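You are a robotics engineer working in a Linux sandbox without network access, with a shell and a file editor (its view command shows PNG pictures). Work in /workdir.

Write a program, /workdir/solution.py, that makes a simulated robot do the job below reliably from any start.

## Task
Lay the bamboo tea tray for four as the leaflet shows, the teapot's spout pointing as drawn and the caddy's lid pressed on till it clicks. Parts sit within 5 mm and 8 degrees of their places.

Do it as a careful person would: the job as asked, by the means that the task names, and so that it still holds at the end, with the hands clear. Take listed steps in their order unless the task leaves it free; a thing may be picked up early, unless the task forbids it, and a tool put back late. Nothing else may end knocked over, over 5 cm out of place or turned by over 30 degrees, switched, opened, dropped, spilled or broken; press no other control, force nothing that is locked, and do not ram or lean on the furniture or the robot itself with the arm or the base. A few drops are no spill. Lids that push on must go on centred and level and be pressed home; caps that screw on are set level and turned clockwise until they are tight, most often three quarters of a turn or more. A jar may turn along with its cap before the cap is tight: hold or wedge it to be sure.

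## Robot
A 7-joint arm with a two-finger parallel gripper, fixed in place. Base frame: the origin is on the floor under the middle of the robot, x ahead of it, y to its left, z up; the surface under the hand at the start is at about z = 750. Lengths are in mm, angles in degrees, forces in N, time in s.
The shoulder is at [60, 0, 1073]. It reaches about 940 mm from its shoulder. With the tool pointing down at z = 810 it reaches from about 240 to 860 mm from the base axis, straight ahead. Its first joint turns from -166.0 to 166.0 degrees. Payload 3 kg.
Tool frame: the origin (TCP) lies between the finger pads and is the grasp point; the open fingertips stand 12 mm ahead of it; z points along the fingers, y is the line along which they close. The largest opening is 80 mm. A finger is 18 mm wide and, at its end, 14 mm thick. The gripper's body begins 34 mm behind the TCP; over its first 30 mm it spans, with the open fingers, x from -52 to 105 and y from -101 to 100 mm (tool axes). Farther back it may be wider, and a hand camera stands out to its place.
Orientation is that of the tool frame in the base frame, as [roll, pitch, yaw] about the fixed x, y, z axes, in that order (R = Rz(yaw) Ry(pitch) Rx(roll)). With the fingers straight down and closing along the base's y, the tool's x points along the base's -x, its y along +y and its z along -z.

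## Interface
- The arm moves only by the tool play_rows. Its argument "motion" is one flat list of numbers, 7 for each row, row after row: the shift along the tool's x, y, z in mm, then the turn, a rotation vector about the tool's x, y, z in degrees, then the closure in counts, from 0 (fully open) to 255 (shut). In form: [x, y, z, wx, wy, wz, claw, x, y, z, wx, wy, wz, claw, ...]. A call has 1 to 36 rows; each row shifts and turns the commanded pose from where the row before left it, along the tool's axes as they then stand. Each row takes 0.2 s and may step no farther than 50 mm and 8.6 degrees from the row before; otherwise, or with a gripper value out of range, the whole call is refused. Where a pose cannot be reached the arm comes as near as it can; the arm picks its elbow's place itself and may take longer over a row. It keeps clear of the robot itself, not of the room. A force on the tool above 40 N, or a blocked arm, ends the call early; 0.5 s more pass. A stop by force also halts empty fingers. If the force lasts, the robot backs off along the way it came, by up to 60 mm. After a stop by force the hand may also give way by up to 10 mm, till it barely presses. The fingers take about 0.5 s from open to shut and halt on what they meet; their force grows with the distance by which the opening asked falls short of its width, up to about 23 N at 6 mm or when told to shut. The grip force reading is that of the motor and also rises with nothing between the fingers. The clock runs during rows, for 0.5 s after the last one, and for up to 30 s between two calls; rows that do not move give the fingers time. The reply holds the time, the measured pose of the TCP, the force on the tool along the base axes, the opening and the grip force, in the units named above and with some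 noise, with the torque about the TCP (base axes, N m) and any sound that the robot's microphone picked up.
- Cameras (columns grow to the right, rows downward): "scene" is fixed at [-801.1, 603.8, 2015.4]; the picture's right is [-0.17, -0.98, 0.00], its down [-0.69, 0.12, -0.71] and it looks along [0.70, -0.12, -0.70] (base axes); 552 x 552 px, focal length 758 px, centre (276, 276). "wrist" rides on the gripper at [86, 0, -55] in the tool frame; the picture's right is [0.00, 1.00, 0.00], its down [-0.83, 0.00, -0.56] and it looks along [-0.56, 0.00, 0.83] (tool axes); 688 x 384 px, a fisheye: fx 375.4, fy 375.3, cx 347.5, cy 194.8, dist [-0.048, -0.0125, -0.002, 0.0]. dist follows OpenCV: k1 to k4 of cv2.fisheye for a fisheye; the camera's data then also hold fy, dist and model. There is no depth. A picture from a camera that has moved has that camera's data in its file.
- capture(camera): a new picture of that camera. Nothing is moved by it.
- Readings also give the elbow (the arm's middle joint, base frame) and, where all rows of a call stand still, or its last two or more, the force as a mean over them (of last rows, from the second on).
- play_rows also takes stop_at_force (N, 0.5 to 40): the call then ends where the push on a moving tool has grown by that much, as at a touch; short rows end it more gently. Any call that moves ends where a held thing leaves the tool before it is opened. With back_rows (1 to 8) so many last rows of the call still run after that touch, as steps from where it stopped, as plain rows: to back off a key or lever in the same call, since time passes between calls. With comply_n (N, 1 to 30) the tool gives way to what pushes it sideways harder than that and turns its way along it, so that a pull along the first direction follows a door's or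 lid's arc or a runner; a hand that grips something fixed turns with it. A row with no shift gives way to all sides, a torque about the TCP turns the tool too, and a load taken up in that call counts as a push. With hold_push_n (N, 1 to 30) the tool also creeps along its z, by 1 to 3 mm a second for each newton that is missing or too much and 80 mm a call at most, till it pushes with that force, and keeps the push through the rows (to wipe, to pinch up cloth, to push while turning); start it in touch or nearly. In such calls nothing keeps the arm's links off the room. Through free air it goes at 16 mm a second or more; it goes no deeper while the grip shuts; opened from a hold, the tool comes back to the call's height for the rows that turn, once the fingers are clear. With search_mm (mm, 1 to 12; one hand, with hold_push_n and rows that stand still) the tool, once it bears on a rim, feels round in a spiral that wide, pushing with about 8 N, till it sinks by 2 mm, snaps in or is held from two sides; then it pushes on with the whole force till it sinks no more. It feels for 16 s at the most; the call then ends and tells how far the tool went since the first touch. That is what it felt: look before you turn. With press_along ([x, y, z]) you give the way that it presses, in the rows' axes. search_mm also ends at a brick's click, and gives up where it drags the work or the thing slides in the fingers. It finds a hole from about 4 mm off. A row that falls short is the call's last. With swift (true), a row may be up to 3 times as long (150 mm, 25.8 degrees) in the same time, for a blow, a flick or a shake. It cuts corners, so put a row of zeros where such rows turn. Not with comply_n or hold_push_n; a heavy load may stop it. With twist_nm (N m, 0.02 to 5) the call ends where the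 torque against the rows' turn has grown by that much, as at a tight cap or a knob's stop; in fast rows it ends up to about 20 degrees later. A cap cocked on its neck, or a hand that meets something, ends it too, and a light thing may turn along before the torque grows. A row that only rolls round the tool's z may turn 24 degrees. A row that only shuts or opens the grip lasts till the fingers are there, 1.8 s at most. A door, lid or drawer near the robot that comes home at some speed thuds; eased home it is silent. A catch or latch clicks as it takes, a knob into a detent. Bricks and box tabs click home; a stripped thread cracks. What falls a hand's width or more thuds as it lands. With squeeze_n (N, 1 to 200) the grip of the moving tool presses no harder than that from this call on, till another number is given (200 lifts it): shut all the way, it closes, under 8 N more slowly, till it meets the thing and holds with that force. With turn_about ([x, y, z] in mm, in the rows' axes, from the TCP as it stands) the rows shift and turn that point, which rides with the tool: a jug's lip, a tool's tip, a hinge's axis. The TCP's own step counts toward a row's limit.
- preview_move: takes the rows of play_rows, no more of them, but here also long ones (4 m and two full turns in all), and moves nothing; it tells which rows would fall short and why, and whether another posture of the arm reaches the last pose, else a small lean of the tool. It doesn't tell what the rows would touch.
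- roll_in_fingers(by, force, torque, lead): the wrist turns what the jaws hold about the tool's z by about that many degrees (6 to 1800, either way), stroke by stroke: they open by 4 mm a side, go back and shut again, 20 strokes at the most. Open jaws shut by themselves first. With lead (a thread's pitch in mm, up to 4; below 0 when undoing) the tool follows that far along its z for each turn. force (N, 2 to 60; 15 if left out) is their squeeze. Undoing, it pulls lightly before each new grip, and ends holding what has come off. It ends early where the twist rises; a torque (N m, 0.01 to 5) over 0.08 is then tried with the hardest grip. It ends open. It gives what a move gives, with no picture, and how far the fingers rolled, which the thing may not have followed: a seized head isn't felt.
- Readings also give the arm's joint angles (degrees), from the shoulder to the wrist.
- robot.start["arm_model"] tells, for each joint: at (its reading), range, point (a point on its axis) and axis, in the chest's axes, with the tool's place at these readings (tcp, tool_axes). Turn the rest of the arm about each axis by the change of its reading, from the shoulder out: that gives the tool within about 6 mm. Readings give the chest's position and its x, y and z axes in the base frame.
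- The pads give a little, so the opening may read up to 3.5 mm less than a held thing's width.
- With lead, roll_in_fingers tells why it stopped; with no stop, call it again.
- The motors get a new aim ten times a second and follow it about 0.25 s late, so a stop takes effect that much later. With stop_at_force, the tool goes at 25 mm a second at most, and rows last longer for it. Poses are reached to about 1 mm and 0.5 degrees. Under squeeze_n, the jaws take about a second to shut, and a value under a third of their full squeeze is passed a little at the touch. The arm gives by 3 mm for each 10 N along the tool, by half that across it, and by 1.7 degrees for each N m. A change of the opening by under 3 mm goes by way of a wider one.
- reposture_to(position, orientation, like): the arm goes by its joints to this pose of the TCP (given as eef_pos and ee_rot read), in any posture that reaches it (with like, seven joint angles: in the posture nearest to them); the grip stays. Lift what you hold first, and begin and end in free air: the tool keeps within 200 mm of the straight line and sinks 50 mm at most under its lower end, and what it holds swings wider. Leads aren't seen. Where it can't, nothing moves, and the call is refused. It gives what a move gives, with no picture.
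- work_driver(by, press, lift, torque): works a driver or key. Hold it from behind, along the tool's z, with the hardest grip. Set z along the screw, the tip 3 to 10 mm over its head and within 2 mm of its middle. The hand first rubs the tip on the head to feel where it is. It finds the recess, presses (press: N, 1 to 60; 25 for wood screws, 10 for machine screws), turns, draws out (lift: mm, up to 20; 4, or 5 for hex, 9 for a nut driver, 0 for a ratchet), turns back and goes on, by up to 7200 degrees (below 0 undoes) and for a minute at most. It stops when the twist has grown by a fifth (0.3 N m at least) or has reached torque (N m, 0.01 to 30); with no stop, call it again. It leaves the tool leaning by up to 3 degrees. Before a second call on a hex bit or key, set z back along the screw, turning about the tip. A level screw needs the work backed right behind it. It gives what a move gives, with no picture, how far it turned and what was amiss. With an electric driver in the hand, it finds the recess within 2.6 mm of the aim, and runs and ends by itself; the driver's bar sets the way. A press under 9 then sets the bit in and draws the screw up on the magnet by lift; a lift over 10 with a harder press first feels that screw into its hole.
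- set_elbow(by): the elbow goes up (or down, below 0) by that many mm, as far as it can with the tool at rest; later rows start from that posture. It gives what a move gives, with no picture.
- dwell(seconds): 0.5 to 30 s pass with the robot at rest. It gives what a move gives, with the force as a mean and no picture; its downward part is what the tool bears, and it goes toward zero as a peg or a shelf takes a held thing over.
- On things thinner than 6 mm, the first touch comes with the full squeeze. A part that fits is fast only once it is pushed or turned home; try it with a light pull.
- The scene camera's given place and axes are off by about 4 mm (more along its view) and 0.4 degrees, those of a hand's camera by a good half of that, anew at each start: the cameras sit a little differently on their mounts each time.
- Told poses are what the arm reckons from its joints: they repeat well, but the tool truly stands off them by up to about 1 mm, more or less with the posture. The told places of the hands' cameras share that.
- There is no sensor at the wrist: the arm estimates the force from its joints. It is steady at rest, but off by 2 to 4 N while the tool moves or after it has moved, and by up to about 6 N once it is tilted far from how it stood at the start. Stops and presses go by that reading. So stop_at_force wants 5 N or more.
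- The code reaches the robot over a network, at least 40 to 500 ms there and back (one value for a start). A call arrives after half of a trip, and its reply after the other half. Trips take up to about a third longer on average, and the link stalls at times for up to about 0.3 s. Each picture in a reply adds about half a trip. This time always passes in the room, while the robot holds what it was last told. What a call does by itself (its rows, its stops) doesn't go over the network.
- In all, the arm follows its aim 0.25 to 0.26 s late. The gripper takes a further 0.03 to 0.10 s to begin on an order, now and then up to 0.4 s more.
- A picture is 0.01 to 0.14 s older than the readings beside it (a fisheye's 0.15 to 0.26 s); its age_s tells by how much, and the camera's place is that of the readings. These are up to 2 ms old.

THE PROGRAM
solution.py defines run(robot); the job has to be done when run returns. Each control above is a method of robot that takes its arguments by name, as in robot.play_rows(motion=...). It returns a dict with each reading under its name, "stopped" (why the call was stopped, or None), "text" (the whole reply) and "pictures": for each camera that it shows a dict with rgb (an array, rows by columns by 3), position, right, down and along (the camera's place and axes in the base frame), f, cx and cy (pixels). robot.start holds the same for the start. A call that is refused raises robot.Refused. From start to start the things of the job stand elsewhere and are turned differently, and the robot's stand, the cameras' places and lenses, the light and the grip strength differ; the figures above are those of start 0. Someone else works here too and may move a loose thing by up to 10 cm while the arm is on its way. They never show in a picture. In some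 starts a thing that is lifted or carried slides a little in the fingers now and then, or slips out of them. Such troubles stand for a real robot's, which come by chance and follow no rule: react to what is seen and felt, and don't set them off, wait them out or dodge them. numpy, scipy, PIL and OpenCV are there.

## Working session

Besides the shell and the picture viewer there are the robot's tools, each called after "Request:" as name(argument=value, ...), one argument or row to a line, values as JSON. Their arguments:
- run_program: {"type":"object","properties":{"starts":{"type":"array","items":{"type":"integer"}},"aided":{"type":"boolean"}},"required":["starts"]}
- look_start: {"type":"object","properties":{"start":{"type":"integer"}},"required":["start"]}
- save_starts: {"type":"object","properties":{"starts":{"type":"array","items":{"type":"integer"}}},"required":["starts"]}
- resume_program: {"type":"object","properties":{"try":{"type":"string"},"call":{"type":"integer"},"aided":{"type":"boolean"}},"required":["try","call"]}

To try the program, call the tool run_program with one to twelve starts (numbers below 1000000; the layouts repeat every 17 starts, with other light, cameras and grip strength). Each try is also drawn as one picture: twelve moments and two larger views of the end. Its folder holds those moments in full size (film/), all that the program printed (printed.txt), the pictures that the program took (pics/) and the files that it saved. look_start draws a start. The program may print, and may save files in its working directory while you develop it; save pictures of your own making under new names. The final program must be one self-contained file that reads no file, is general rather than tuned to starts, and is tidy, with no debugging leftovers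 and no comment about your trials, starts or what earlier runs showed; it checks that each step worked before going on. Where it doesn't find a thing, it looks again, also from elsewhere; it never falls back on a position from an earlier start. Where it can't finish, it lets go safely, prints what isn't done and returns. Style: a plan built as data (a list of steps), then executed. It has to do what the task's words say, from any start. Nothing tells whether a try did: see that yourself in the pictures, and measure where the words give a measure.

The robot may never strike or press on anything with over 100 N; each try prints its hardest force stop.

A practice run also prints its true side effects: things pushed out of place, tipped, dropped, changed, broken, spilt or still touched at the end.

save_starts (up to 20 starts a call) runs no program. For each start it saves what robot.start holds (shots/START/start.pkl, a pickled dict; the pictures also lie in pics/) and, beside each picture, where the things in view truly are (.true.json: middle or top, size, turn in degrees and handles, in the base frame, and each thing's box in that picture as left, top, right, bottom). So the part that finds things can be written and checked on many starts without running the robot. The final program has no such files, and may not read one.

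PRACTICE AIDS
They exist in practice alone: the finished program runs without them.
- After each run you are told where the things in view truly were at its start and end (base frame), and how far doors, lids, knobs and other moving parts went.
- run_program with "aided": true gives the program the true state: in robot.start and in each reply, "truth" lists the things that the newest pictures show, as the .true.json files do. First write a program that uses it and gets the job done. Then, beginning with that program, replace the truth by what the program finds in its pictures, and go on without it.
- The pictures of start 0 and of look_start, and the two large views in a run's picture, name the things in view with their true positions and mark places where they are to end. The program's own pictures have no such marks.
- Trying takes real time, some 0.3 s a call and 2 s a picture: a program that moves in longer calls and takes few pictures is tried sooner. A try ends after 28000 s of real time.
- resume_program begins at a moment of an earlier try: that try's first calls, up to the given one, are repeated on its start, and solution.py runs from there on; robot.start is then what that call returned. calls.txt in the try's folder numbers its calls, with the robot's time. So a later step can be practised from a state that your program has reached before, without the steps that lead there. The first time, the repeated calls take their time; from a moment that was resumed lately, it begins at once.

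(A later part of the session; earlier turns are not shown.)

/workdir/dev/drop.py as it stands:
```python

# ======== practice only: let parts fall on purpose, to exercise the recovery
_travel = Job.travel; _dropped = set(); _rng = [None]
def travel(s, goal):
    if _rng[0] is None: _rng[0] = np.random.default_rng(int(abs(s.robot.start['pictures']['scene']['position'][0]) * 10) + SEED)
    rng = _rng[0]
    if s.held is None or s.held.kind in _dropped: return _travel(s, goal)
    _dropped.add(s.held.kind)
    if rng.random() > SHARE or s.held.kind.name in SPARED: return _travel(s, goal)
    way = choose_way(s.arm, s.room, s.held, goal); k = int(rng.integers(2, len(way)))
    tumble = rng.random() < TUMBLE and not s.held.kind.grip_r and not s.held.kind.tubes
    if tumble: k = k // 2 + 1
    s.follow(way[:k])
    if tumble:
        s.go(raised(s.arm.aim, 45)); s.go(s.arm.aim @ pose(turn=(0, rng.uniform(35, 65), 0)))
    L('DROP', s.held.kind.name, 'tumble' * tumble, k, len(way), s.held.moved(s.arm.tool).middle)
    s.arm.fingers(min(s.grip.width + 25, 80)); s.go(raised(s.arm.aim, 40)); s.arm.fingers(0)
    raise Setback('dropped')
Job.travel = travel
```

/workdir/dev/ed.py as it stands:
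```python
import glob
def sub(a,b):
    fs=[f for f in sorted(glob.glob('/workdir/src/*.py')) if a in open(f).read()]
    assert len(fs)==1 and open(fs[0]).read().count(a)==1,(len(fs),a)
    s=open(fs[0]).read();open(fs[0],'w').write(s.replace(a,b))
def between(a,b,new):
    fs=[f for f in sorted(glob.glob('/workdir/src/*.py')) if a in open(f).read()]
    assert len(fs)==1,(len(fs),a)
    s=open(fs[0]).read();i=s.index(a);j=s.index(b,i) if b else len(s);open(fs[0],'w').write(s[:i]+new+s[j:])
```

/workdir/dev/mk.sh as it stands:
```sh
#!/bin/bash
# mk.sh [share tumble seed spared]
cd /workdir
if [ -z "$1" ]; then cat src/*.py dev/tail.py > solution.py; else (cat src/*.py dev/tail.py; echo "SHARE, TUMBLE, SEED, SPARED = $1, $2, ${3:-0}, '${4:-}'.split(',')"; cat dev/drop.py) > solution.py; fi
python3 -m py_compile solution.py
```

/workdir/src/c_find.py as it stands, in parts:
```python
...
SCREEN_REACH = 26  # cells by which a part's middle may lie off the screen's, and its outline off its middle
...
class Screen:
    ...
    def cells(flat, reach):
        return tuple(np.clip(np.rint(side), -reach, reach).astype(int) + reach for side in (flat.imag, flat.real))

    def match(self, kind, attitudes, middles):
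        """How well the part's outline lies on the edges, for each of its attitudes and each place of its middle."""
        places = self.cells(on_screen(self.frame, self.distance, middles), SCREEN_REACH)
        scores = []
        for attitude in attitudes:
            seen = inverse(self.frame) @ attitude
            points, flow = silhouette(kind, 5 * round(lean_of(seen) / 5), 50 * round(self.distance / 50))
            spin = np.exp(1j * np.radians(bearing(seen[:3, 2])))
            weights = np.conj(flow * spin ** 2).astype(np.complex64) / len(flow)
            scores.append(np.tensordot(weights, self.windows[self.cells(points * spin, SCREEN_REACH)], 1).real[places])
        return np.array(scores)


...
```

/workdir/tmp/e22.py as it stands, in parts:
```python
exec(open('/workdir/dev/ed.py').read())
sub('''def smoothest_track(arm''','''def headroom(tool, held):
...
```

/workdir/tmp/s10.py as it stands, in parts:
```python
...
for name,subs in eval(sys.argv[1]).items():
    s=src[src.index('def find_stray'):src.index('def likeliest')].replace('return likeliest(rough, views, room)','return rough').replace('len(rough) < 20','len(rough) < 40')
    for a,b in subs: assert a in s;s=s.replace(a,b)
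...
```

```bash
cat /tmp/bash_jobs.1000/157f49db04b1/std*; top -bn1 | head -12
```

```text
20
notray cad0 inf0 inf0 tea0 inf14 inf-1 str4 blu0 pot0 cad0 pit0 whi11 blu5 pit0 cad7 str0 inf0 pit0 whi-1 blu0
20
now cad0 inf0 inf0 tea0 inf22 inf14 str5 blu0 pot1 cad0 pit0 whi11 blu5 pit0 cad5 str0 inf0 pit0 whi-1 blu0
top - 20:11:29 up  6:02,  0 users,  load average: 3.93, 3.89, 2.85
Tasks: 84 total, 3 running, 81 sleep, 0 d-sleep, 0 stopped, 0 zombie
%Cpu(s):100.0 us,  0.0 sy,  0.0 ni,  0.0 id,  0.0 wa,  0.0 hi,  0.0 si,  0.0 st 
MiB Mem :   3984.7 total,   2551.7 free,   1422.5 used,    239.2 buff/cache     
MiB Swap:      0.0 total,      0.0 free,      0.0 used.   2562.2 avail Mem 

  PID USER      PR  NI    VIRT    RES    SHR S  %CPU  %MEM     TIME+ COMMAND
 4375 agent     20   0 1003268 612472  52436 R 104.2  15.0  18:20.10 python3.13
 4374 agent     20   0  991384 600808  52620 R  99.2  14.7  18:13.38 python3.13
    1 root      10 -10   65552  13404   9976 S   0.0   0.3   1:06.35 process_a+
    2 root      20   0       0      0      0 S   0.0   0.0   0:00.00 kthreadd
    3 root      20   0       0      0      0 S   0.0   0.0   0:00.00 pool_work+
```

```bash
cd /workdir; kill -- -$(cat /tmp/bash_jobs.1000/157f49db04b1/pid); python3 - <<'EOF'
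exec(open('/workdir/dev/ed.py').read())
sub('''            scores.append(np.tensordot(weights, self.windows[self.cells(points * spin, SCREEN_REACH)], 1).real[places])
''','''            windows = self.windows[self.cells(points * spin, SCREEN_REACH)]
            scores.append(np.einsum('k,kij->ij', weights, windows).real[places])
''')
EOF
time (python3 tmp/s10.py "{'n2':[('len(screens) + 0.5','len(screens) + 2')]}" & python3 tmp/s10.py "{'n5':[('len(screens) + 0.5','len(screens) + 5')]}"; wait)
```

```text
20
n5 cad0 inf0 inf0 tea0 inf12 inf8 str5 blu0 pot1 cad0 pit0 whi9 blu5 pit0 cad5 str0 inf0 pit0 whi-1 blu0
20
n2 cad0 inf0 inf0 tea0 inf13 inf10 str5 blu0 pot1 cad0 pit0 whi9 blu5 pit0 cad5 str0 inf0 pit0 whi-1 blu0
real	3m34.405s
user	7m2.238s
sys	0m0.815s
```

```bash
cd /workdir; python3 - <<'EOF'
exec(open('/workdir/dev/ed.py').read())
sub("len(screens) + 0.5","len(screens) + 3");sub("len(rough) < 20","len(rough) < 30")
EOF
grep -h -o "Setback: the [a-z ]* \(is not where it was\|has just been moved\|.*no longer\).*" -H runs/00[789]*/log.txt runs/01*/log.txt | sort | uniq -c | cut -c1-130; grep -c "left the tool;\|tool; the" runs/00[789]*/log.txt runs/01[23]*/log.txt | tr '\n' ' ' | sed 's/runs.//g; s/.log.txt//g'; bash dev/mk.sh 0.3 0.75 2 "caddy,pitcher,blue cup,white cup,green cup"
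```

```text
      1 runs/011_start11/log.txt:Setback: the caddy has just been moved.
      2 runs/011_start11/log.txt:Setback: the caddy lid is not where it was.
      1 runs/011_start12/log.txt:Setback: the coaster has just been moved.
     24 runs/011_start12/log.txt:Setback: the coaster is not where it was.
      1 runs/011_start12/log.txt:Setback: the tray is not where it was.
      1 runs/012_start4/log.txt:Setback: the blue cup is not where it was.
      1 runs/013_start33/log.txt:Setback: the pot dish has just been moved.
007_start0:0 008_start1:0 008_start10:0 008_start13:0 008_start6:0 009_start19:3 009_start20:0 009_start21:3 009_start22:2 009_start24:0 009_start25:0 009_start26:3 009_start27:0 012_start14:0 012_start15:0 012_start16:0 012_start3:0 012_start4:1 012_start5:0 012_start7:0 012_start8:2 013_start31:0 013_start32:0 013_start33:0 013_start35:0 
```

Request:
run_program(
  starts=[36,40,43,44],
  aided=true,
)

```text
start 36: the program ran to its end; ended at 762 s after 372 calls; force stops 0; side effects: none; picture: runs/014_start36/film.png
truly, at the start (base frame, mm): bamboo tea tray middle [526.0, 134.0, 766.0], turned -91.0 degrees; pot dish middle [378.0, 392.0, 762.0], turned -90.0 degrees; teapot middle [478.0, 492.0, 782.0], turned -90.0 degrees; infuser middle [452.0, 629.0, 773.0], turned 143.0 degrees; teapot lid middle [483.0, 369.0, 769.0], turned -90.0 degrees; tea pitcher middle [637.0, 644.0, 781.0], turned -31.0 degrees; tea strainer middle [687.0, 536.0, 760.0], turned 119.0 degrees; tea caddy middle [578.0, -200.0, 785.0], turned -57.0 degrees; coaster middle [350.0, 14.0, 756.0], turned 118.0 degrees; tea cup middle [751.0, -368.0, 767.0], turned 72.0 degrees; coaster middle [474.0, -152.0, 760.0], turned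 60.0 degrees; tea cup middle [573.0, -87.0, 771.0], turned -7.0 degrees; coaster middle [430.0, -363.0, 756.0], turned 41.0 degrees; tea cup middle [448.0, -263.0, 771.0], turned 39.0 degrees; coaster middle [385.0, -101.0, 760.0], turned -177.0 degrees; tea cup middle [550.0, -360.0, 767.0], turned -155.0 degrees
truly, at the end (base frame, mm): bamboo tea tray middle [526.0, 134.0, 766.0], turned -91.0 degrees; pot dish middle [570.0, 232.0, 786.0], turned -123.0 degrees; teapot middle [570.0, 230.0, 811.0], turned -91.0 degrees; infuser middle [569.0, 232.0, 827.0], turned 118.0 degrees; teapot lid middle [570.0, 232.0, 858.0], turned -111.0 degrees; tea pitcher middle [574.0, 104.0, 809.0], turned 118.0 degrees; tea strainer middle [575.0, 103.0, 842.0], turned -61.0 degrees; tea caddy middle [573.0, 14.0, 809.0], turned -37.0 degrees; coaster middle [464.0, 258.0, 784.0], turned 147.0 degrees; tea cup middle [464.0, 258.0, 804.0], turned 131.0 degrees; coaster middle [461.0, 94.0, 784.0], turned 50.0 degrees; tea cup middle [462.0, 176.0, 804.0], turned 61.0 degrees; coaster middle [461.0, 13.0, 784.0], turned 61.0 degrees; tea cup middle [461.0, 94.0, 804.0], turned 88.0 degrees; coaster middle [462.0, 176.0, 784.0], turned -68.0 degrees; tea cup middle [461.0, 13.0, 804.0], turned -115.0 degrees
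The tray is laid for four.

start 40: the program ran to its end; ended at 1021 s after 527 calls; force stops 0; side effects: none; picture: runs/014_start40/film.png
truly, at the start (base frame, mm): bamboo tea tray middle [416.0, 394.0, 766.0], turned -45.0 degrees; pot dish middle [131.0, 474.0, 762.0], turned -45.0 degrees; teapot middle [-26.0, 666.0, 778.0], turned 171.0 degrees; infuser middle [42.0, 535.0, 777.0], turned 155.0 degrees; teapot lid middle [175.0, 378.0, 765.0], turned 84.0 degrees; tea pitcher middle [181.0, 643.0, 785.0], turned 7.0 degrees; tea strainer middle [259.0, 793.0, 760.0], turned 146.0 degrees; tea caddy middle [779.0, 59.0, 781.0], turned -133.0 degrees; coaster middle [272.0, 282.0, 756.0], turned -20.0 degrees; tea cup middle [909.0, 171.0, 767.0], turned -107.0 degrees; coaster middle [373.0, 187.0, 756.0], turned 176.0 degrees; tea cup middle [802.0, 261.0, 767.0], turned -92.0 degrees; coaster middle [584.0, -7.0, 760.0], turned -45.0 degrees; tea cup middle [660.0, 200.0, 771.0], turned 94.0 degrees; coaster middle [729.0, -8.0, 756.0], turned 54.0 degrees; tea cup middle [619.0, 282.0, 771.0], turned 69.0 degrees
truly, at the end (base frame, mm): bamboo tea tray middle [416.0, 394.0, 766.0], turned -45.0 degrees; pot dish middle [378.0, 496.0, 786.0], turned -70.0 degrees; teapot middle [379.0, 493.0, 811.0], turned -45.0 degrees; infuser middle [378.0, 496.0, 827.0], turned -148.0 degrees; teapot lid middle [378.0, 496.0, 858.0], turned 69.0 degrees; tea pitcher middle [471.0, 407.0, 809.0], turned -28.0 degrees; tea strainer middle [471.0, 408.0, 842.0], turned 86.0 degrees; tea caddy middle [536.0, 344.0, 809.0], turned -108.0 degrees; coaster middle [284.0, 436.0, 784.0], turned -15.0 degrees; tea cup middle [283.0,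 435.0, 804.0], turned 101.0 degrees; coaster middle [342.0, 378.0, 784.0], turned -139.0 degrees; tea cup middle [342.0, 376.0, 804.0], turned -56.0 degrees; coaster middle [401.0, 319.0, 784.0], turned -39.0 degrees; tea cup middle [400.0, 319.0, 804.0], turned 119.0 degrees; coaster middle [458.0, 262.0, 784.0], turned 60.0 degrees; tea cup middle [457.0, 261.0, 804.0], turned 95.0 degrees
The tray is laid for four.

start 43: the program ran to its end; ended at 1269 s after 751 calls; force stops 0; side effects: none; picture: runs/014_start43/film.png
truly, at the start (base frame, mm): bamboo tea tray middle [573.0, 84.0, 766.0], turned -90.0 degrees; pot dish middle [428.0, 342.0, 762.0], turned -90.0 degrees; teapot middle [528.0, 442.0, 782.0], turned -90.0 degrees; infuser middle [389.0, 501.0, 777.0], turned 127.0 degrees; teapot lid middle [528.0, 639.0, 765.0], turned -163.0 degrees; tea pitcher middle [738.0, 484.0, 781.0], turned 160.0 degrees; tea strainer middle [637.0, 553.0, 761.0], turned 160.0 degrees; tea caddy middle [658.0, -318.0, 785.0], turned -90.0 degrees; coaster middle [392.0, 214.0, 756.0], turned 138.0 degrees; tea cup middle [595.0, -416.0, 767.0], turned -24.0 degrees; coaster middle [423.0, -235.0, 760.0], turned 127.0 degrees; tea cup middle [761.0, -345.0, 767.0], turned 83.0 degrees; coaster middle [408.0, -421.0, 756.0], turned -107.0 degrees; tea cup middle [541.0, -234.0, 771.0], turned -62.0 degrees; coaster middle [371.0, -38.0, 756.0], turned -19.0 degrees; tea cup middle [678.0, -225.0, 771.0], turned -164.0 degrees
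truly, at the end (base frame, mm): bamboo tea tray middle [573.0, 84.0, 766.0], turned -90.0 degrees; pot dish middle [507.0, 278.0, 780.0], turned -105.0 degrees; teapot middle [528.0, 442.0, 782.0], turned -90.0 degrees; infuser middle [389.0, 501.0, 777.0], turned 127.0 degrees; teapot lid middle [528.0, 639.0, 765.0], turned -163.0 degrees; tea pitcher middle [620.0, 54.0, 809.0], turned -6.0 degrees; tea strainer middle [621.0, 55.0, 842.0], turned 83.0 degrees; tea caddy middle [622.0, -38.0, 809.0], turned -63.0 degrees; coaster middle [454.0, -277.0, 760.0], turned -151.0 degrees; tea cup middle [595.0, -416.0, 767.0], turned -24.0 degrees; coaster middle [509.0, 125.0, 784.0], turned 117.0 degrees; tea cup middle [761.0, -345.0, 767.0], turned 83.0 degrees; coaster middle [510.0, 43.0, 784.0], turned -87.0 degrees; tea cup middle [541.0, -234.0, 771.0], turned -62.0 degrees; coaster middle [510.0, 207.0, 784.0], turned 72.0 degrees; tea cup middle [678.0, -225.0, 771.0], turned -164.0 degrees
CRASH

start 44: the program ran to its end; ended at 914 s after 423 calls; force stops 0; side effects: none; picture: runs/014_start44/film.png
truly, at the start (base frame, mm): bamboo tea tray middle [310.0, 429.0, 766.0], turned -45.0 degrees; pot dish middle [16.0, 529.0, 762.0], turned 135.0 degrees; teapot middle [-122.0, 729.0, 778.0], turned -2.0 degrees; infuser middle [83.0, 655.0, 777.0], turned 72.0 degrees; teapot lid middle [126.0, 351.0, 765.0], turned -75.0 degrees; tea pitcher middle [25.0, 828.0, 781.0], turned -6.0 degrees; tea strainer middle [224.0, 769.0, 760.0], turned 102.0 degrees; tea caddy middle [634.0, 243.0, 785.0], turned 60.0 degrees; coaster middle [545.0, 190.0, 760.0], turned 33.0 degrees; tea cup middle [684.0, 314.0, 767.0], turned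 53.0 degrees; coaster middle [278.0, 216.0, 756.0], turned -93.0 degrees; tea cup middle [503.0, 289.0, 771.0], turned -115.0 degrees; coaster middle [415.0, 104.0, 760.0], turned 126.0 degrees; tea cup middle [464.0, 222.0, 771.0], turned 113.0 degrees; coaster middle [641.0, 32.0, 756.0], turned 94.0 degrees; tea cup middle [461.0, 498.0, 767.0], turned -31.0 degrees
truly, at the end (base frame, mm): bamboo tea tray middle [310.0, 429.0, 766.0], turned -45.0 degrees; pot dish middle [271.0, 528.0, 786.0], turned 120.0 degrees; teapot middle [272.0, 529.0, 811.0], turned -45.0 degrees; infuser middle [272.0, 530.0, 827.0], turned 56.0 degrees; teapot lid middle [272.0, 530.0, 858.0], turned -90.0 degrees; tea pitcher middle [366.0, 442.0, 809.0], turned 157.0 degrees; tea strainer middle [366.0, 444.0, 842.0], turned 65.0 degrees; tea caddy middle [430.0, 379.0, 809.0], turned 85.0 degrees; coaster middle [294.0, 356.0, 784.0], turned 18.0 degrees; tea cup middle [178.0, 472.0, 804.0], turned 88.0 degrees; coaster middle [178.0, 471.0, 784.0], turned -65.0 degrees; tea cup middle [236.0, 413.0, 804.0], turned -49.0 degrees; coaster middle [236.0, 413.0, 784.0], turned -179.0 degrees; tea cup middle [294.0, 356.0, 804.0], turned 148.0 degrees; coaster middle [352.0, 297.0, 784.0], turned 169.0 degrees; tea cup middle [352.0, 297.0, 804.0], turned -46.0 degrees
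The tray is laid for four.
```

```bash
cd /workdir; python3 dev/sum.py runs/014_start* -q | grep -v "^  park" | cut -c1-170 | head -150
```

```text
== runs/014_start36
   mats 2 16 (0.48, 'green cup')
DROP infuser 22 29 [498.2 171.9 831.9]
  examined infuser m0.58 e132 [498 172 805] l0 TRUE {('infuser', 498.0, 172.0, 805.0, 0)}
The tray is laid for four.
== runs/014_start40
   mats 2 16 (0.51, 'teapot lid')
DROP teapot 27 33 [332.4 431 865 ]
  examined teapot m0.65 e251 [332 431 811] l0 TRUE {('teapot', 333.0, 431.0, 810.0, 0)}
DROP infuser tumble 11 22 [210.7 473.6 870.2]
  examined infuser m0.57 e131 [135 514 778] l77 TRUE {('infuser', 135.0, 514.0, 778.0, 77)}
  grip infuser l77 tilt -40 gap 10.9 stretch 597 twist 8 after 2
  examined infuser m0.48 e80 [131 534 777] l0 TRUE {('infuser', 131.0, 534.0, 777.0, 0)}
DROP strainer 16 29 [265.2 471.4 804.5]
  examined strainer m0.59 e166 [266 472 792] l0 TRUE {('tea strainer', 266.0, 472.0, 792.0, 0)}
  green cup held v99 merit 0.65 foot d[-6.3 0.1 -15.9] turn [-0 -25.9 -0 ] o47.4
Setback: the green cup came to rest 10 mm over its place.
  green cup held v101 merit 0.52 foot d[-6.8 0.3 -4.1] turn [0 -15.3 -0 ] o47.4
  examined None TRUE set()
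  examined green cup m0.51 e72 [145 537 771] l0 TRUE {('tea cup', 145.0, 538.0, 771.0, 0)}
The tray is laid for four.
== runs/014_start43
   mats 2 16 (0.49, 'pitcher')
DROP pot dish 8 17 [518.2 267.4 814.8]
  examined pot dish m0.62 e178 [518 274 781] l28 TRUE {('pot dish', 518.0, 274.0, 781.0, 28)}
Setback: the pot dish cannot be got at.
Setback: the pitcher slipped out.
  examined pitcher m0.53 e114 [623 83 813] l0 TRUE {('tea pitcher', 622.0, 83.0, 813.0, 0)}
  fit caddy lid v[42] merit -0.51 at [625.3 386.1 754 ] d[1.3 1.1 -0 ] [-0 0 0]
Setback: the caddy lid is not where it was.
  fit caddy lid v[43, 44, 45] merit -0.51 at [621.2 379.5 754 ] d[-2.8 -5.5 0 ] [0 -0 -0]
  examined caddy lid m0.59 e62 [573 308 762] l0 TRUE set()
  caddy lid #155 play n22 t369.2 p[622.2, -35.6, 859.1] F[-0.2, -0.9, 0.7] o0.0 g31.2 heard: snap stopped in row 12: the held thing left the tool
Setback: the caddy lid slipped out.
  fit caddy v[52, 53] merit 0.31 at [620.7 -36.7 778.1] d[-0.5 -0.6 -0 ] [-0 -0 -0]
  examined caddy lid m0.56 e67 [621 -38 837] l0 TRUE {('tea caddy', 621.0, -38.0, 809.0, 0)}
Setback: the caddy lid did not click.
  fit caddy v[64, 65] merit 0.30 at [620.4 -37.3 778.1] d[-0.8 -0.6 0 ] [0 -0 0]
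  examined caddy lid m0.56 e64 [622 -38 837] l0 TRUE {('tea caddy', 622.0, -38.0, 809.0, 0)}
DROP coaster tumble 7 16 [417.8 192.6 849.5]
  fit pot dish v[80, 81, 82] merit 0.51 at [507.1 274.3 773.3] d[-8.7 3.3 -0 ] [0 -0 0]
  examined coaster m0.77 e140 [383 99 758] l177 TRUE {('coaster', 383.0, 99.0, 756.0, 180)}
  grip coaster l177 tilt 25 gap 15.4 stretch 273 twist 88 after 92
  examined coaster m0.60 e107 [451 -198 782] l90 TRUE {('coaster', 451.0, -198.0, 782.0, 90)}
  grip coaster l90 tilt -50 gap 18.8 stretch 375 twist 100 after 12
  coaster 4 held v106 merit 0.48 foot d[-0.7 0 -3.8] turn [0.5 -7.6 -0.1] o54.5
  coaster 4 #371 play n1 t854.8 p[451.6, -277.4, 814.9] F[-1.4, -0.4, 0.9] o64.4 g0.0 out of reach, approached as far as the arm can: row 1 (row 1: joint 5, 6 at its end 
Setback: the arm was stopped on its way (out of reach).
  coaster 4 #373 play n8 t857.1 p[449.9, -277.0, 823.7] F[-0.8, 0.8, 0.7] o74.5 g0.1 out of reach, approached as far as the arm can: row 3 (row 3: joint 5, 6 at its end (
Setback: the arm was stopped on its way (out of reach).
  coaster 4 #375 play n8 t859.3 p[449.6, -277.7, 832.4] F[-0.9, 0.0, 1.3] o80.0 g0.0 out of reach, approached as far as the arm can: row 3 (row 3: joint 5, 6 at its end (
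Setback: the arm was stopped on its way (out of reach).
  coaster 4 #377 play n8 t861.6 p[447.6, -277.0, 841.9] F[0.1, 0.7, 1.6] o80.0 g0.1 out of reach, approached as far as the arm can: row 3 (row 3: joint 5, 6 at its end (1
Setback: the arm was stopped on its way (out of reach).
  coaster 4 #378 play n16 t862.7 p[445.9, -277.0, 854.6] F[-0.1, 0.8, 1.3] o80.0 g0.0 out of reach, approached as far as the arm can: row 2 (row 2: joint 5, 6 at its end 
Setback: the arm was stopped on its way (out of reach).
  coaster 4 #380 play n8 t865.0 p[444.8, -277.3, 863.4] F[-0.2, 0.7, 0.1] o80.0 g0.0 out of reach, approached as far as the arm can: row 3 (row 3: joint 5, 6 at its end (
Setback: the arm was stopped on its way (out of reach).
  coaster 4 #382 play n8 t867.3 p[443.3, -276.9, 872.3] F[-0.1, 1.0, 0.5] o80.0 g0.1 out of reach, approached as far as the arm can: row 3 (row 3: joint 5, 6 at its end (
Setback: the arm was stopped on its way (out of reach).
  coaster 4 #384 play n8 t869.6 p[442.2, -276.8, 880.9] F[0.1, 0.3, 0.7] o80.0 g0.1 out of reach, approached as far as the arm can: row 3 (row 3: joint 5, 6 at its end (1
Setback: the arm was stopped on its way (out of reach).
  coaster 4 #385 play n14 t870.6 p[440.6, -276.5, 891.3] F[-0.8, 0.7, 0.0] o80.0 g0.1 out of reach, approached as far as the arm can: row 2 (row 2: joint 5, 6 at its end 
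Setback: the arm was stopped on its way (out of reach).
  coaster 4 #387 play n8 t872.9 p[439.5, -276.8, 900.1] F[-0.8, 0.7, -0.1] o80.0 g0.1 out of reach, approached as far as the arm can: row 3 (row 3: joint 5, 6 at its end 
Setback: the arm was stopped on its way (out of reach).
  coaster 4 #389 play n8 t875.1 p[437.9, -277.3, 908.5] F[-0.5, 1.0, -0.4] o80.0 g0.0 out of reach, approached as far as the arm can: row 3 (row 3: joint 5, 6 at its end 
Setback: the arm was stopped on its way (out of reach).
  coaster 4 #391 play n8 t877.4 p[436.5, -277.0, 916.0] F[-0.6, 1.8, -0.1] o80.0 g0.0 out of reach, approached as far as the arm can: row 3 (row 3: joint 5, 6 at its end 
Setback: the arm was stopped on its way (out of reach).
  coaster 4 #392 play n14 t878.7 p[434.5, -277.0, 917.7] F[-0.5, 1.8, 0.8] o80.0 g0.1 out of reach, approached as far as the arm can: row 3 (row 3: joint 5, 6 at its end 
Setback: the arm was stopped on its way (out of reach).
  coaster 4 #394 play n8 t881.2 p[433.2, -277.0, 925.9] F[-1.3, 1.9, 1.2] o80.0 g0.0 out of reach, approached as far as the arm can: row 3 (row 3: joint 5, 6 at its end (
Setback: the arm was stopped on its way (out of reach).
  coaster 4 #396 play n8 t883.4 p[431.9, -277.5, 934.2] F[0.2, 0.9, -0.4] o80.0 g0.0 out of reach, approached as far as the arm can: row 3 (row 3: joint 5, 6 at its end (
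Setback: the arm was stopped on its way (out of reach).
  coaster 4 #398 play n8 t885.7 p[431.1, -277.6, 942.4] F[0.4, 1.5, -0.5] o80.0 g0.1 out of reach, approached as far as the arm can: row 3 (row 3: joint 5, 6 at its end (
Setback: the arm was stopped on its way (out of reach).
  coaster 4 #399 play n14 t887.0 p[428.8, -278.1, 941.4] F[0.6, 2.0, 1.1] o80.0 g0.1 out of reach, approached as far as the arm can: row 3 (row 3: joint 5, 6 at its end (
Setback: the arm was stopped on its way (out of reach).
  coaster 4 #401 play n8 t889.2 p[427.3, -277.4, 949.3] F[-0.2, 1.6, 0.5] o80.0 g0.0 out of reach, approached as far as the arm can: row 3 (row 3: joint 5, 6 at its end (
Setback: the arm was stopped on its way (out of reach).
  coaster 4 #403 play n8 t891.6 p[426.7, -277.2, 956.1] F[-0.3, 2.8, 0.7] o80.0 g0.1 out of reach, approached as far as the arm can: row 3 (row 3: joint 5, 6 at its end (
Setback: the arm was stopped on its way (out of reach).
  coaster 4 #405 play n7 t893.9 p[425.3, -278.4, 963.2] F[-0.2, 2.0, 0.6] o80.0 g0.0 out of reach, approached as far as the arm can: row 3 (row 3: joint 5, 6 at its end (
Setback: the arm was stopped on its way (out of reach).
  coaster 4 #406 play n14 t895.1 p[423.9, -278.4, 962.2] F[-0.6, 2.1, 1.2] o80.0 g0.1 out of reach, approached as far as the arm can: row 3 (row 3: joint 5, 6 at its end 
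Setback: the arm was stopped on its way (out of reach).
  coaster 4 #408 play n6 t897.4 p[422.7, -277.9, 968.6] F[-0.3, 2.3, -0.3] o80.0 g0.0 out of reach, approached as far as the arm can: row 3 (row 3: joint 5, 6 at its end 
Setback: the arm was stopped on its way (out of reach).
  coaster 4 #410 play n6 t899.7 p[421.7, -278.5, 975.7] F[0.1, 2.4, -1.0] o80.0 g0.1 out of reach, approached as far as the arm can: row 3 (row 3: joint 5, 6 at its end (
Setback: the arm was stopped on its way (out of reach).
  coaster 4 #412 play n5 t902.0 p[421.2, -278.4, 981.7] F[0.4, 1.6, -0.4] o80.0 g0.0 out of reach, approached as far as the arm can: row 3 (row 3: joint 5, 6 at its end (
Setback: the arm was stopped on its way (out of reach).
  green cup #413 play n17 t903.7 p[417.7, -276.5, 988.2] F[-0.5, 0.8, -0.1] o80.0 g0.1 out of reach, approached as far as the arm can: row 4 (row 4: joint 5, 6 at its end
Setback: the arm was stopped on its way (out of reach).
  green cup #415 play n3 t906.0 p[417.0, -277.4, 994.3] F[-0.2, 1.2, -0.1] o80.0 g0.0 out of reach, approached as far as the arm can: row 3 (row 3: joint 5, 6 at its end 
Setback: the arm was stopped on its way (out of reach).
  green cup #418 play n16 t909.1 p[416.8, -277.0, 998.9] F[0.0, 2.2, 0.2] o80.0 g0.1 out of reach, approached as far as the arm can: row 2 (row 2: joint 5, 6 at its end (
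Setback: the arm was stopped on its way (out of reach).
  green cup #421 play n16 t912.4 p[415.6, -277.2, 1001.4] F[-0.8, 2.3, 0.5] o80.0 g0.2 out of reach, approached as far as the arm can: row 3 (row 3: joint 5, 6 at its end
Setback: the arm was stopped on its way (out of reach).
  green cup #424 play n16 t915.6 p[414.8, -277.0, 1002.9] F[-0.2, 1.2, -0.1] o80.0 g0.0 out of reach, approached as far as the arm can: row 3 (row 3: joint 5, 6 at its en
Setback: the arm was stopped on its way (out of reach).
  green cup #427 play n15 t918.8 p[413.4, -276.6, 1004.0] F[-0.7, 0.7, 0.6] o80.0 g0.1 out of reach, approached as far as the arm can: row 3 (row 3: joint 5, 6 at its end
Setback: the arm was stopped on its way (out of reach).
  green cup #430 play n15 t922.1 p[411.9, -275.6, 1004.8] F[-1.1, 0.4, 1.0] o80.0 g0.1 out of reach, approached as far as the arm can: row 3 (row 3: joint 5, 6 at its end
Setback: the arm was stopped on its way (out of reach).
  green cup #433 play n15 t925.2 p[411.7, -274.8, 1006.5] F[-0.3, 0.6, 0.2] o80.0 g0.0 out of reach, approached as far as the arm can: row 3 (row 3: joint 5, 6 at its end
Setback: the arm was stopped on its way (out of reach).
  green cup #436 play n15 t928.4 p[411.0, -274.3, 1008.5] F[-0.4, 1.4, -0.4] o80.0 g0.0 out of reach, approached as far as the arm can: row 3 (row 3: joint 5, 6 at its en
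Setback: the arm was stopped on its way (out of reach).
  green cup #439 play n14 t931.5 p[410.9, -274.5, 1008.5] F[-0.4, 1.7, -0.3] o80.0 g0.0 out of reach, approached as far as the arm can: row 2 (row 2: joint 5, 6 at its en
Setback: the arm was stopped on its way (out of reach).
  green cup #442 play n16 t934.7 p[410.4, -273.7, 1007.1] F[-0.7, 1.1, 0.7] o80.0 g0.0 out of reach, approached as far as the arm can: row 3 (row 3: joint 5, 6 at its end
Setback: the arm was stopped on its way (out of reach).
  green cup #445 play n16 t938.0 p[409.4, -273.1, 1005.8] F[-0.9, 0.8, 0.8] o80.0 g0.1 out of reach, approached as far as the arm can: row 3 (row 3: joint 5, 6 at its end
Setback: the arm was stopped on its way (out of reach).
  green cup #448 play n15 t942.7 p[421.0, -282.4, 997.9] F[-0.8, 1.6, 0.3] o80.0 g0.1 out of reach, approached as far as the arm can: row 3 (row 3: joint 5, 6 at its end 
Setback: the arm was stopped on its way (out of reach).
  green cup #451 play n16 t945.9 p[420.3, -281.4, 996.7] F[-0.1, 1.5, 0.6] o80.0 g0.0 out of reach, approached as far as the arm can: row 3 (row 3: joint 5, 6 at its end 
Setback: the arm was stopped on its way (out of reach).
  green cup #454 play n16 t950.5 p[420.4, -281.6, 998.0] F[-0.6, 1.8, 1.4] o80.0 g0.1 out of reach, approached as far as the arm can: row 3 (row 3: joint 5, 6 at its end 
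Setback: the arm was stopped on its way (out of reach).
  green cup #457 play n14 t953.8 p[425.9, -286.2, 994.7] F[-1.4, 1.6, 1.0] o80.0 g0.0 out of reach, approached as far as the arm can: row 3 (row 3: joint 5, 6 at its end 
Setback: the arm was stopped on its way (out of reach).
  green cup #460 play n16 t957.1 p[424.7, -285.8, 997.5] F[0.4, 1.3, 1.8] o80.0 g0.1 out of reach, approached as far as the arm can: row 3 (row 3: joint 5, 6 at its end (
Setback: the arm was stopped on its way (out of reach).
  green cup #463 play n16 t961.0 p[424.2, -286.2, 998.2] F[-0.4, 1.2, 1.8] o80.0 g0.1 out of reach, approached as far as the arm can: row 3 (row 3: joint 5, 6 at its end 
Setback: the arm was stopped on its way (out of reach).
  white cup #466 play n16 t965.2 p[434.0, -287.3, 994.3] F[-0.9, 1.5, 2.3] o80.0 g0.1 out of reach, approached as far as the arm can: row 3 (row 3: joint 5, 6 at its end 
Setback: the arm was stopped on its way (out of reach).
  white cup #469 play n16 t968.6 p[433.4, -287.5, 998.0] F[-0.3, 0.6, 2.2] o80.0 g0.0 out of reach, approached as far as the arm can: row 3 (row 3: joint 5, 6 at its end 
Setback: the arm was stopped on its way (out of reach).
  white cup #472 play n16 t971.7 p[432.2, -286.9, 997.5] F[-0.1, 0.4, 2.6] o80.0 g0.2 out of reach, approached as far as the arm can: row 3 (row 3: joint 5, 6 at its end 
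Setback: the arm was stopped on its way (out of reach).
  white cup #475 play n16 t975.1 p[441.9, -287.9, 994.5] F[-1.2, -0.1, 2.5] o80.0 g0.0 out of reach, approached as far as the arm can: row 3 (row 3: joint 5, 6 at its end
Setback: the arm was stopped on its way (out of reach).
  white cup #478 play n16 t978.3 p[440.9, -287.8, 998.8] F[-0.5, 0.7, 1.0] o80.0 g0.0 out of reach, approached as far as the arm can: row 3 (row 3: joint 5, 6 at its end 
Setback: the arm was stopped on its way (out of reach).
  white cup #481 play n16 t981.5 p[439.6, -287.3, 1001.9] F[0.2, 0.7, 0.0] o80.0 g0.0 out of reach, approached as far as the arm can: row 3 (row 3: joint 5, 6 at its end 
Setback: the arm was stopped on its way (out of reach).
  white cup #484 play n16 t984.9 p[449.1, -288.1, 1000.0] F[-1.1, 0.6, 0.5] o80.0 g0.0 out of reach, approached as far as the arm can: row 3 (row 3: joint 5, 6 at its end
Setback: the arm was stopped on its way (out of reach).
  white cup #487 play n16 t988.0 p[448.3, -287.6, 997.5] F[-0.6, 1.2, 1.0] o80.0 g0.1 out of reach, approached as far as the arm can: row 3 (row 3: joint 5, 6 at its end 
Setback: the arm was stopped on its way (out of reach).
  white cup #490 play n16 t991.1 p[448.1, -287.7, 1000.8] F[-0.5, 1.4, 0.5] o80.0 g0.0 out of reach, approached as far as the arm can: row 3 (row 3: joint 5, 6 at its end
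Setback: the arm was stopped on its way (out of reach).
  white cup #493 play n16 t994.5 p[456.6, -288.9, 997.3] F[-1.3, 1.4, 1.2] o80.0 g0.0 out of reach, approached as far as the arm can: row 3 (row 3: joint 5, 6 at its end 
Setback: the arm was stopped on its way (out of reach).Exception ignored on flushing sys.stdout:
BrokenPipeError: [Errno 32] Broken pipe
```

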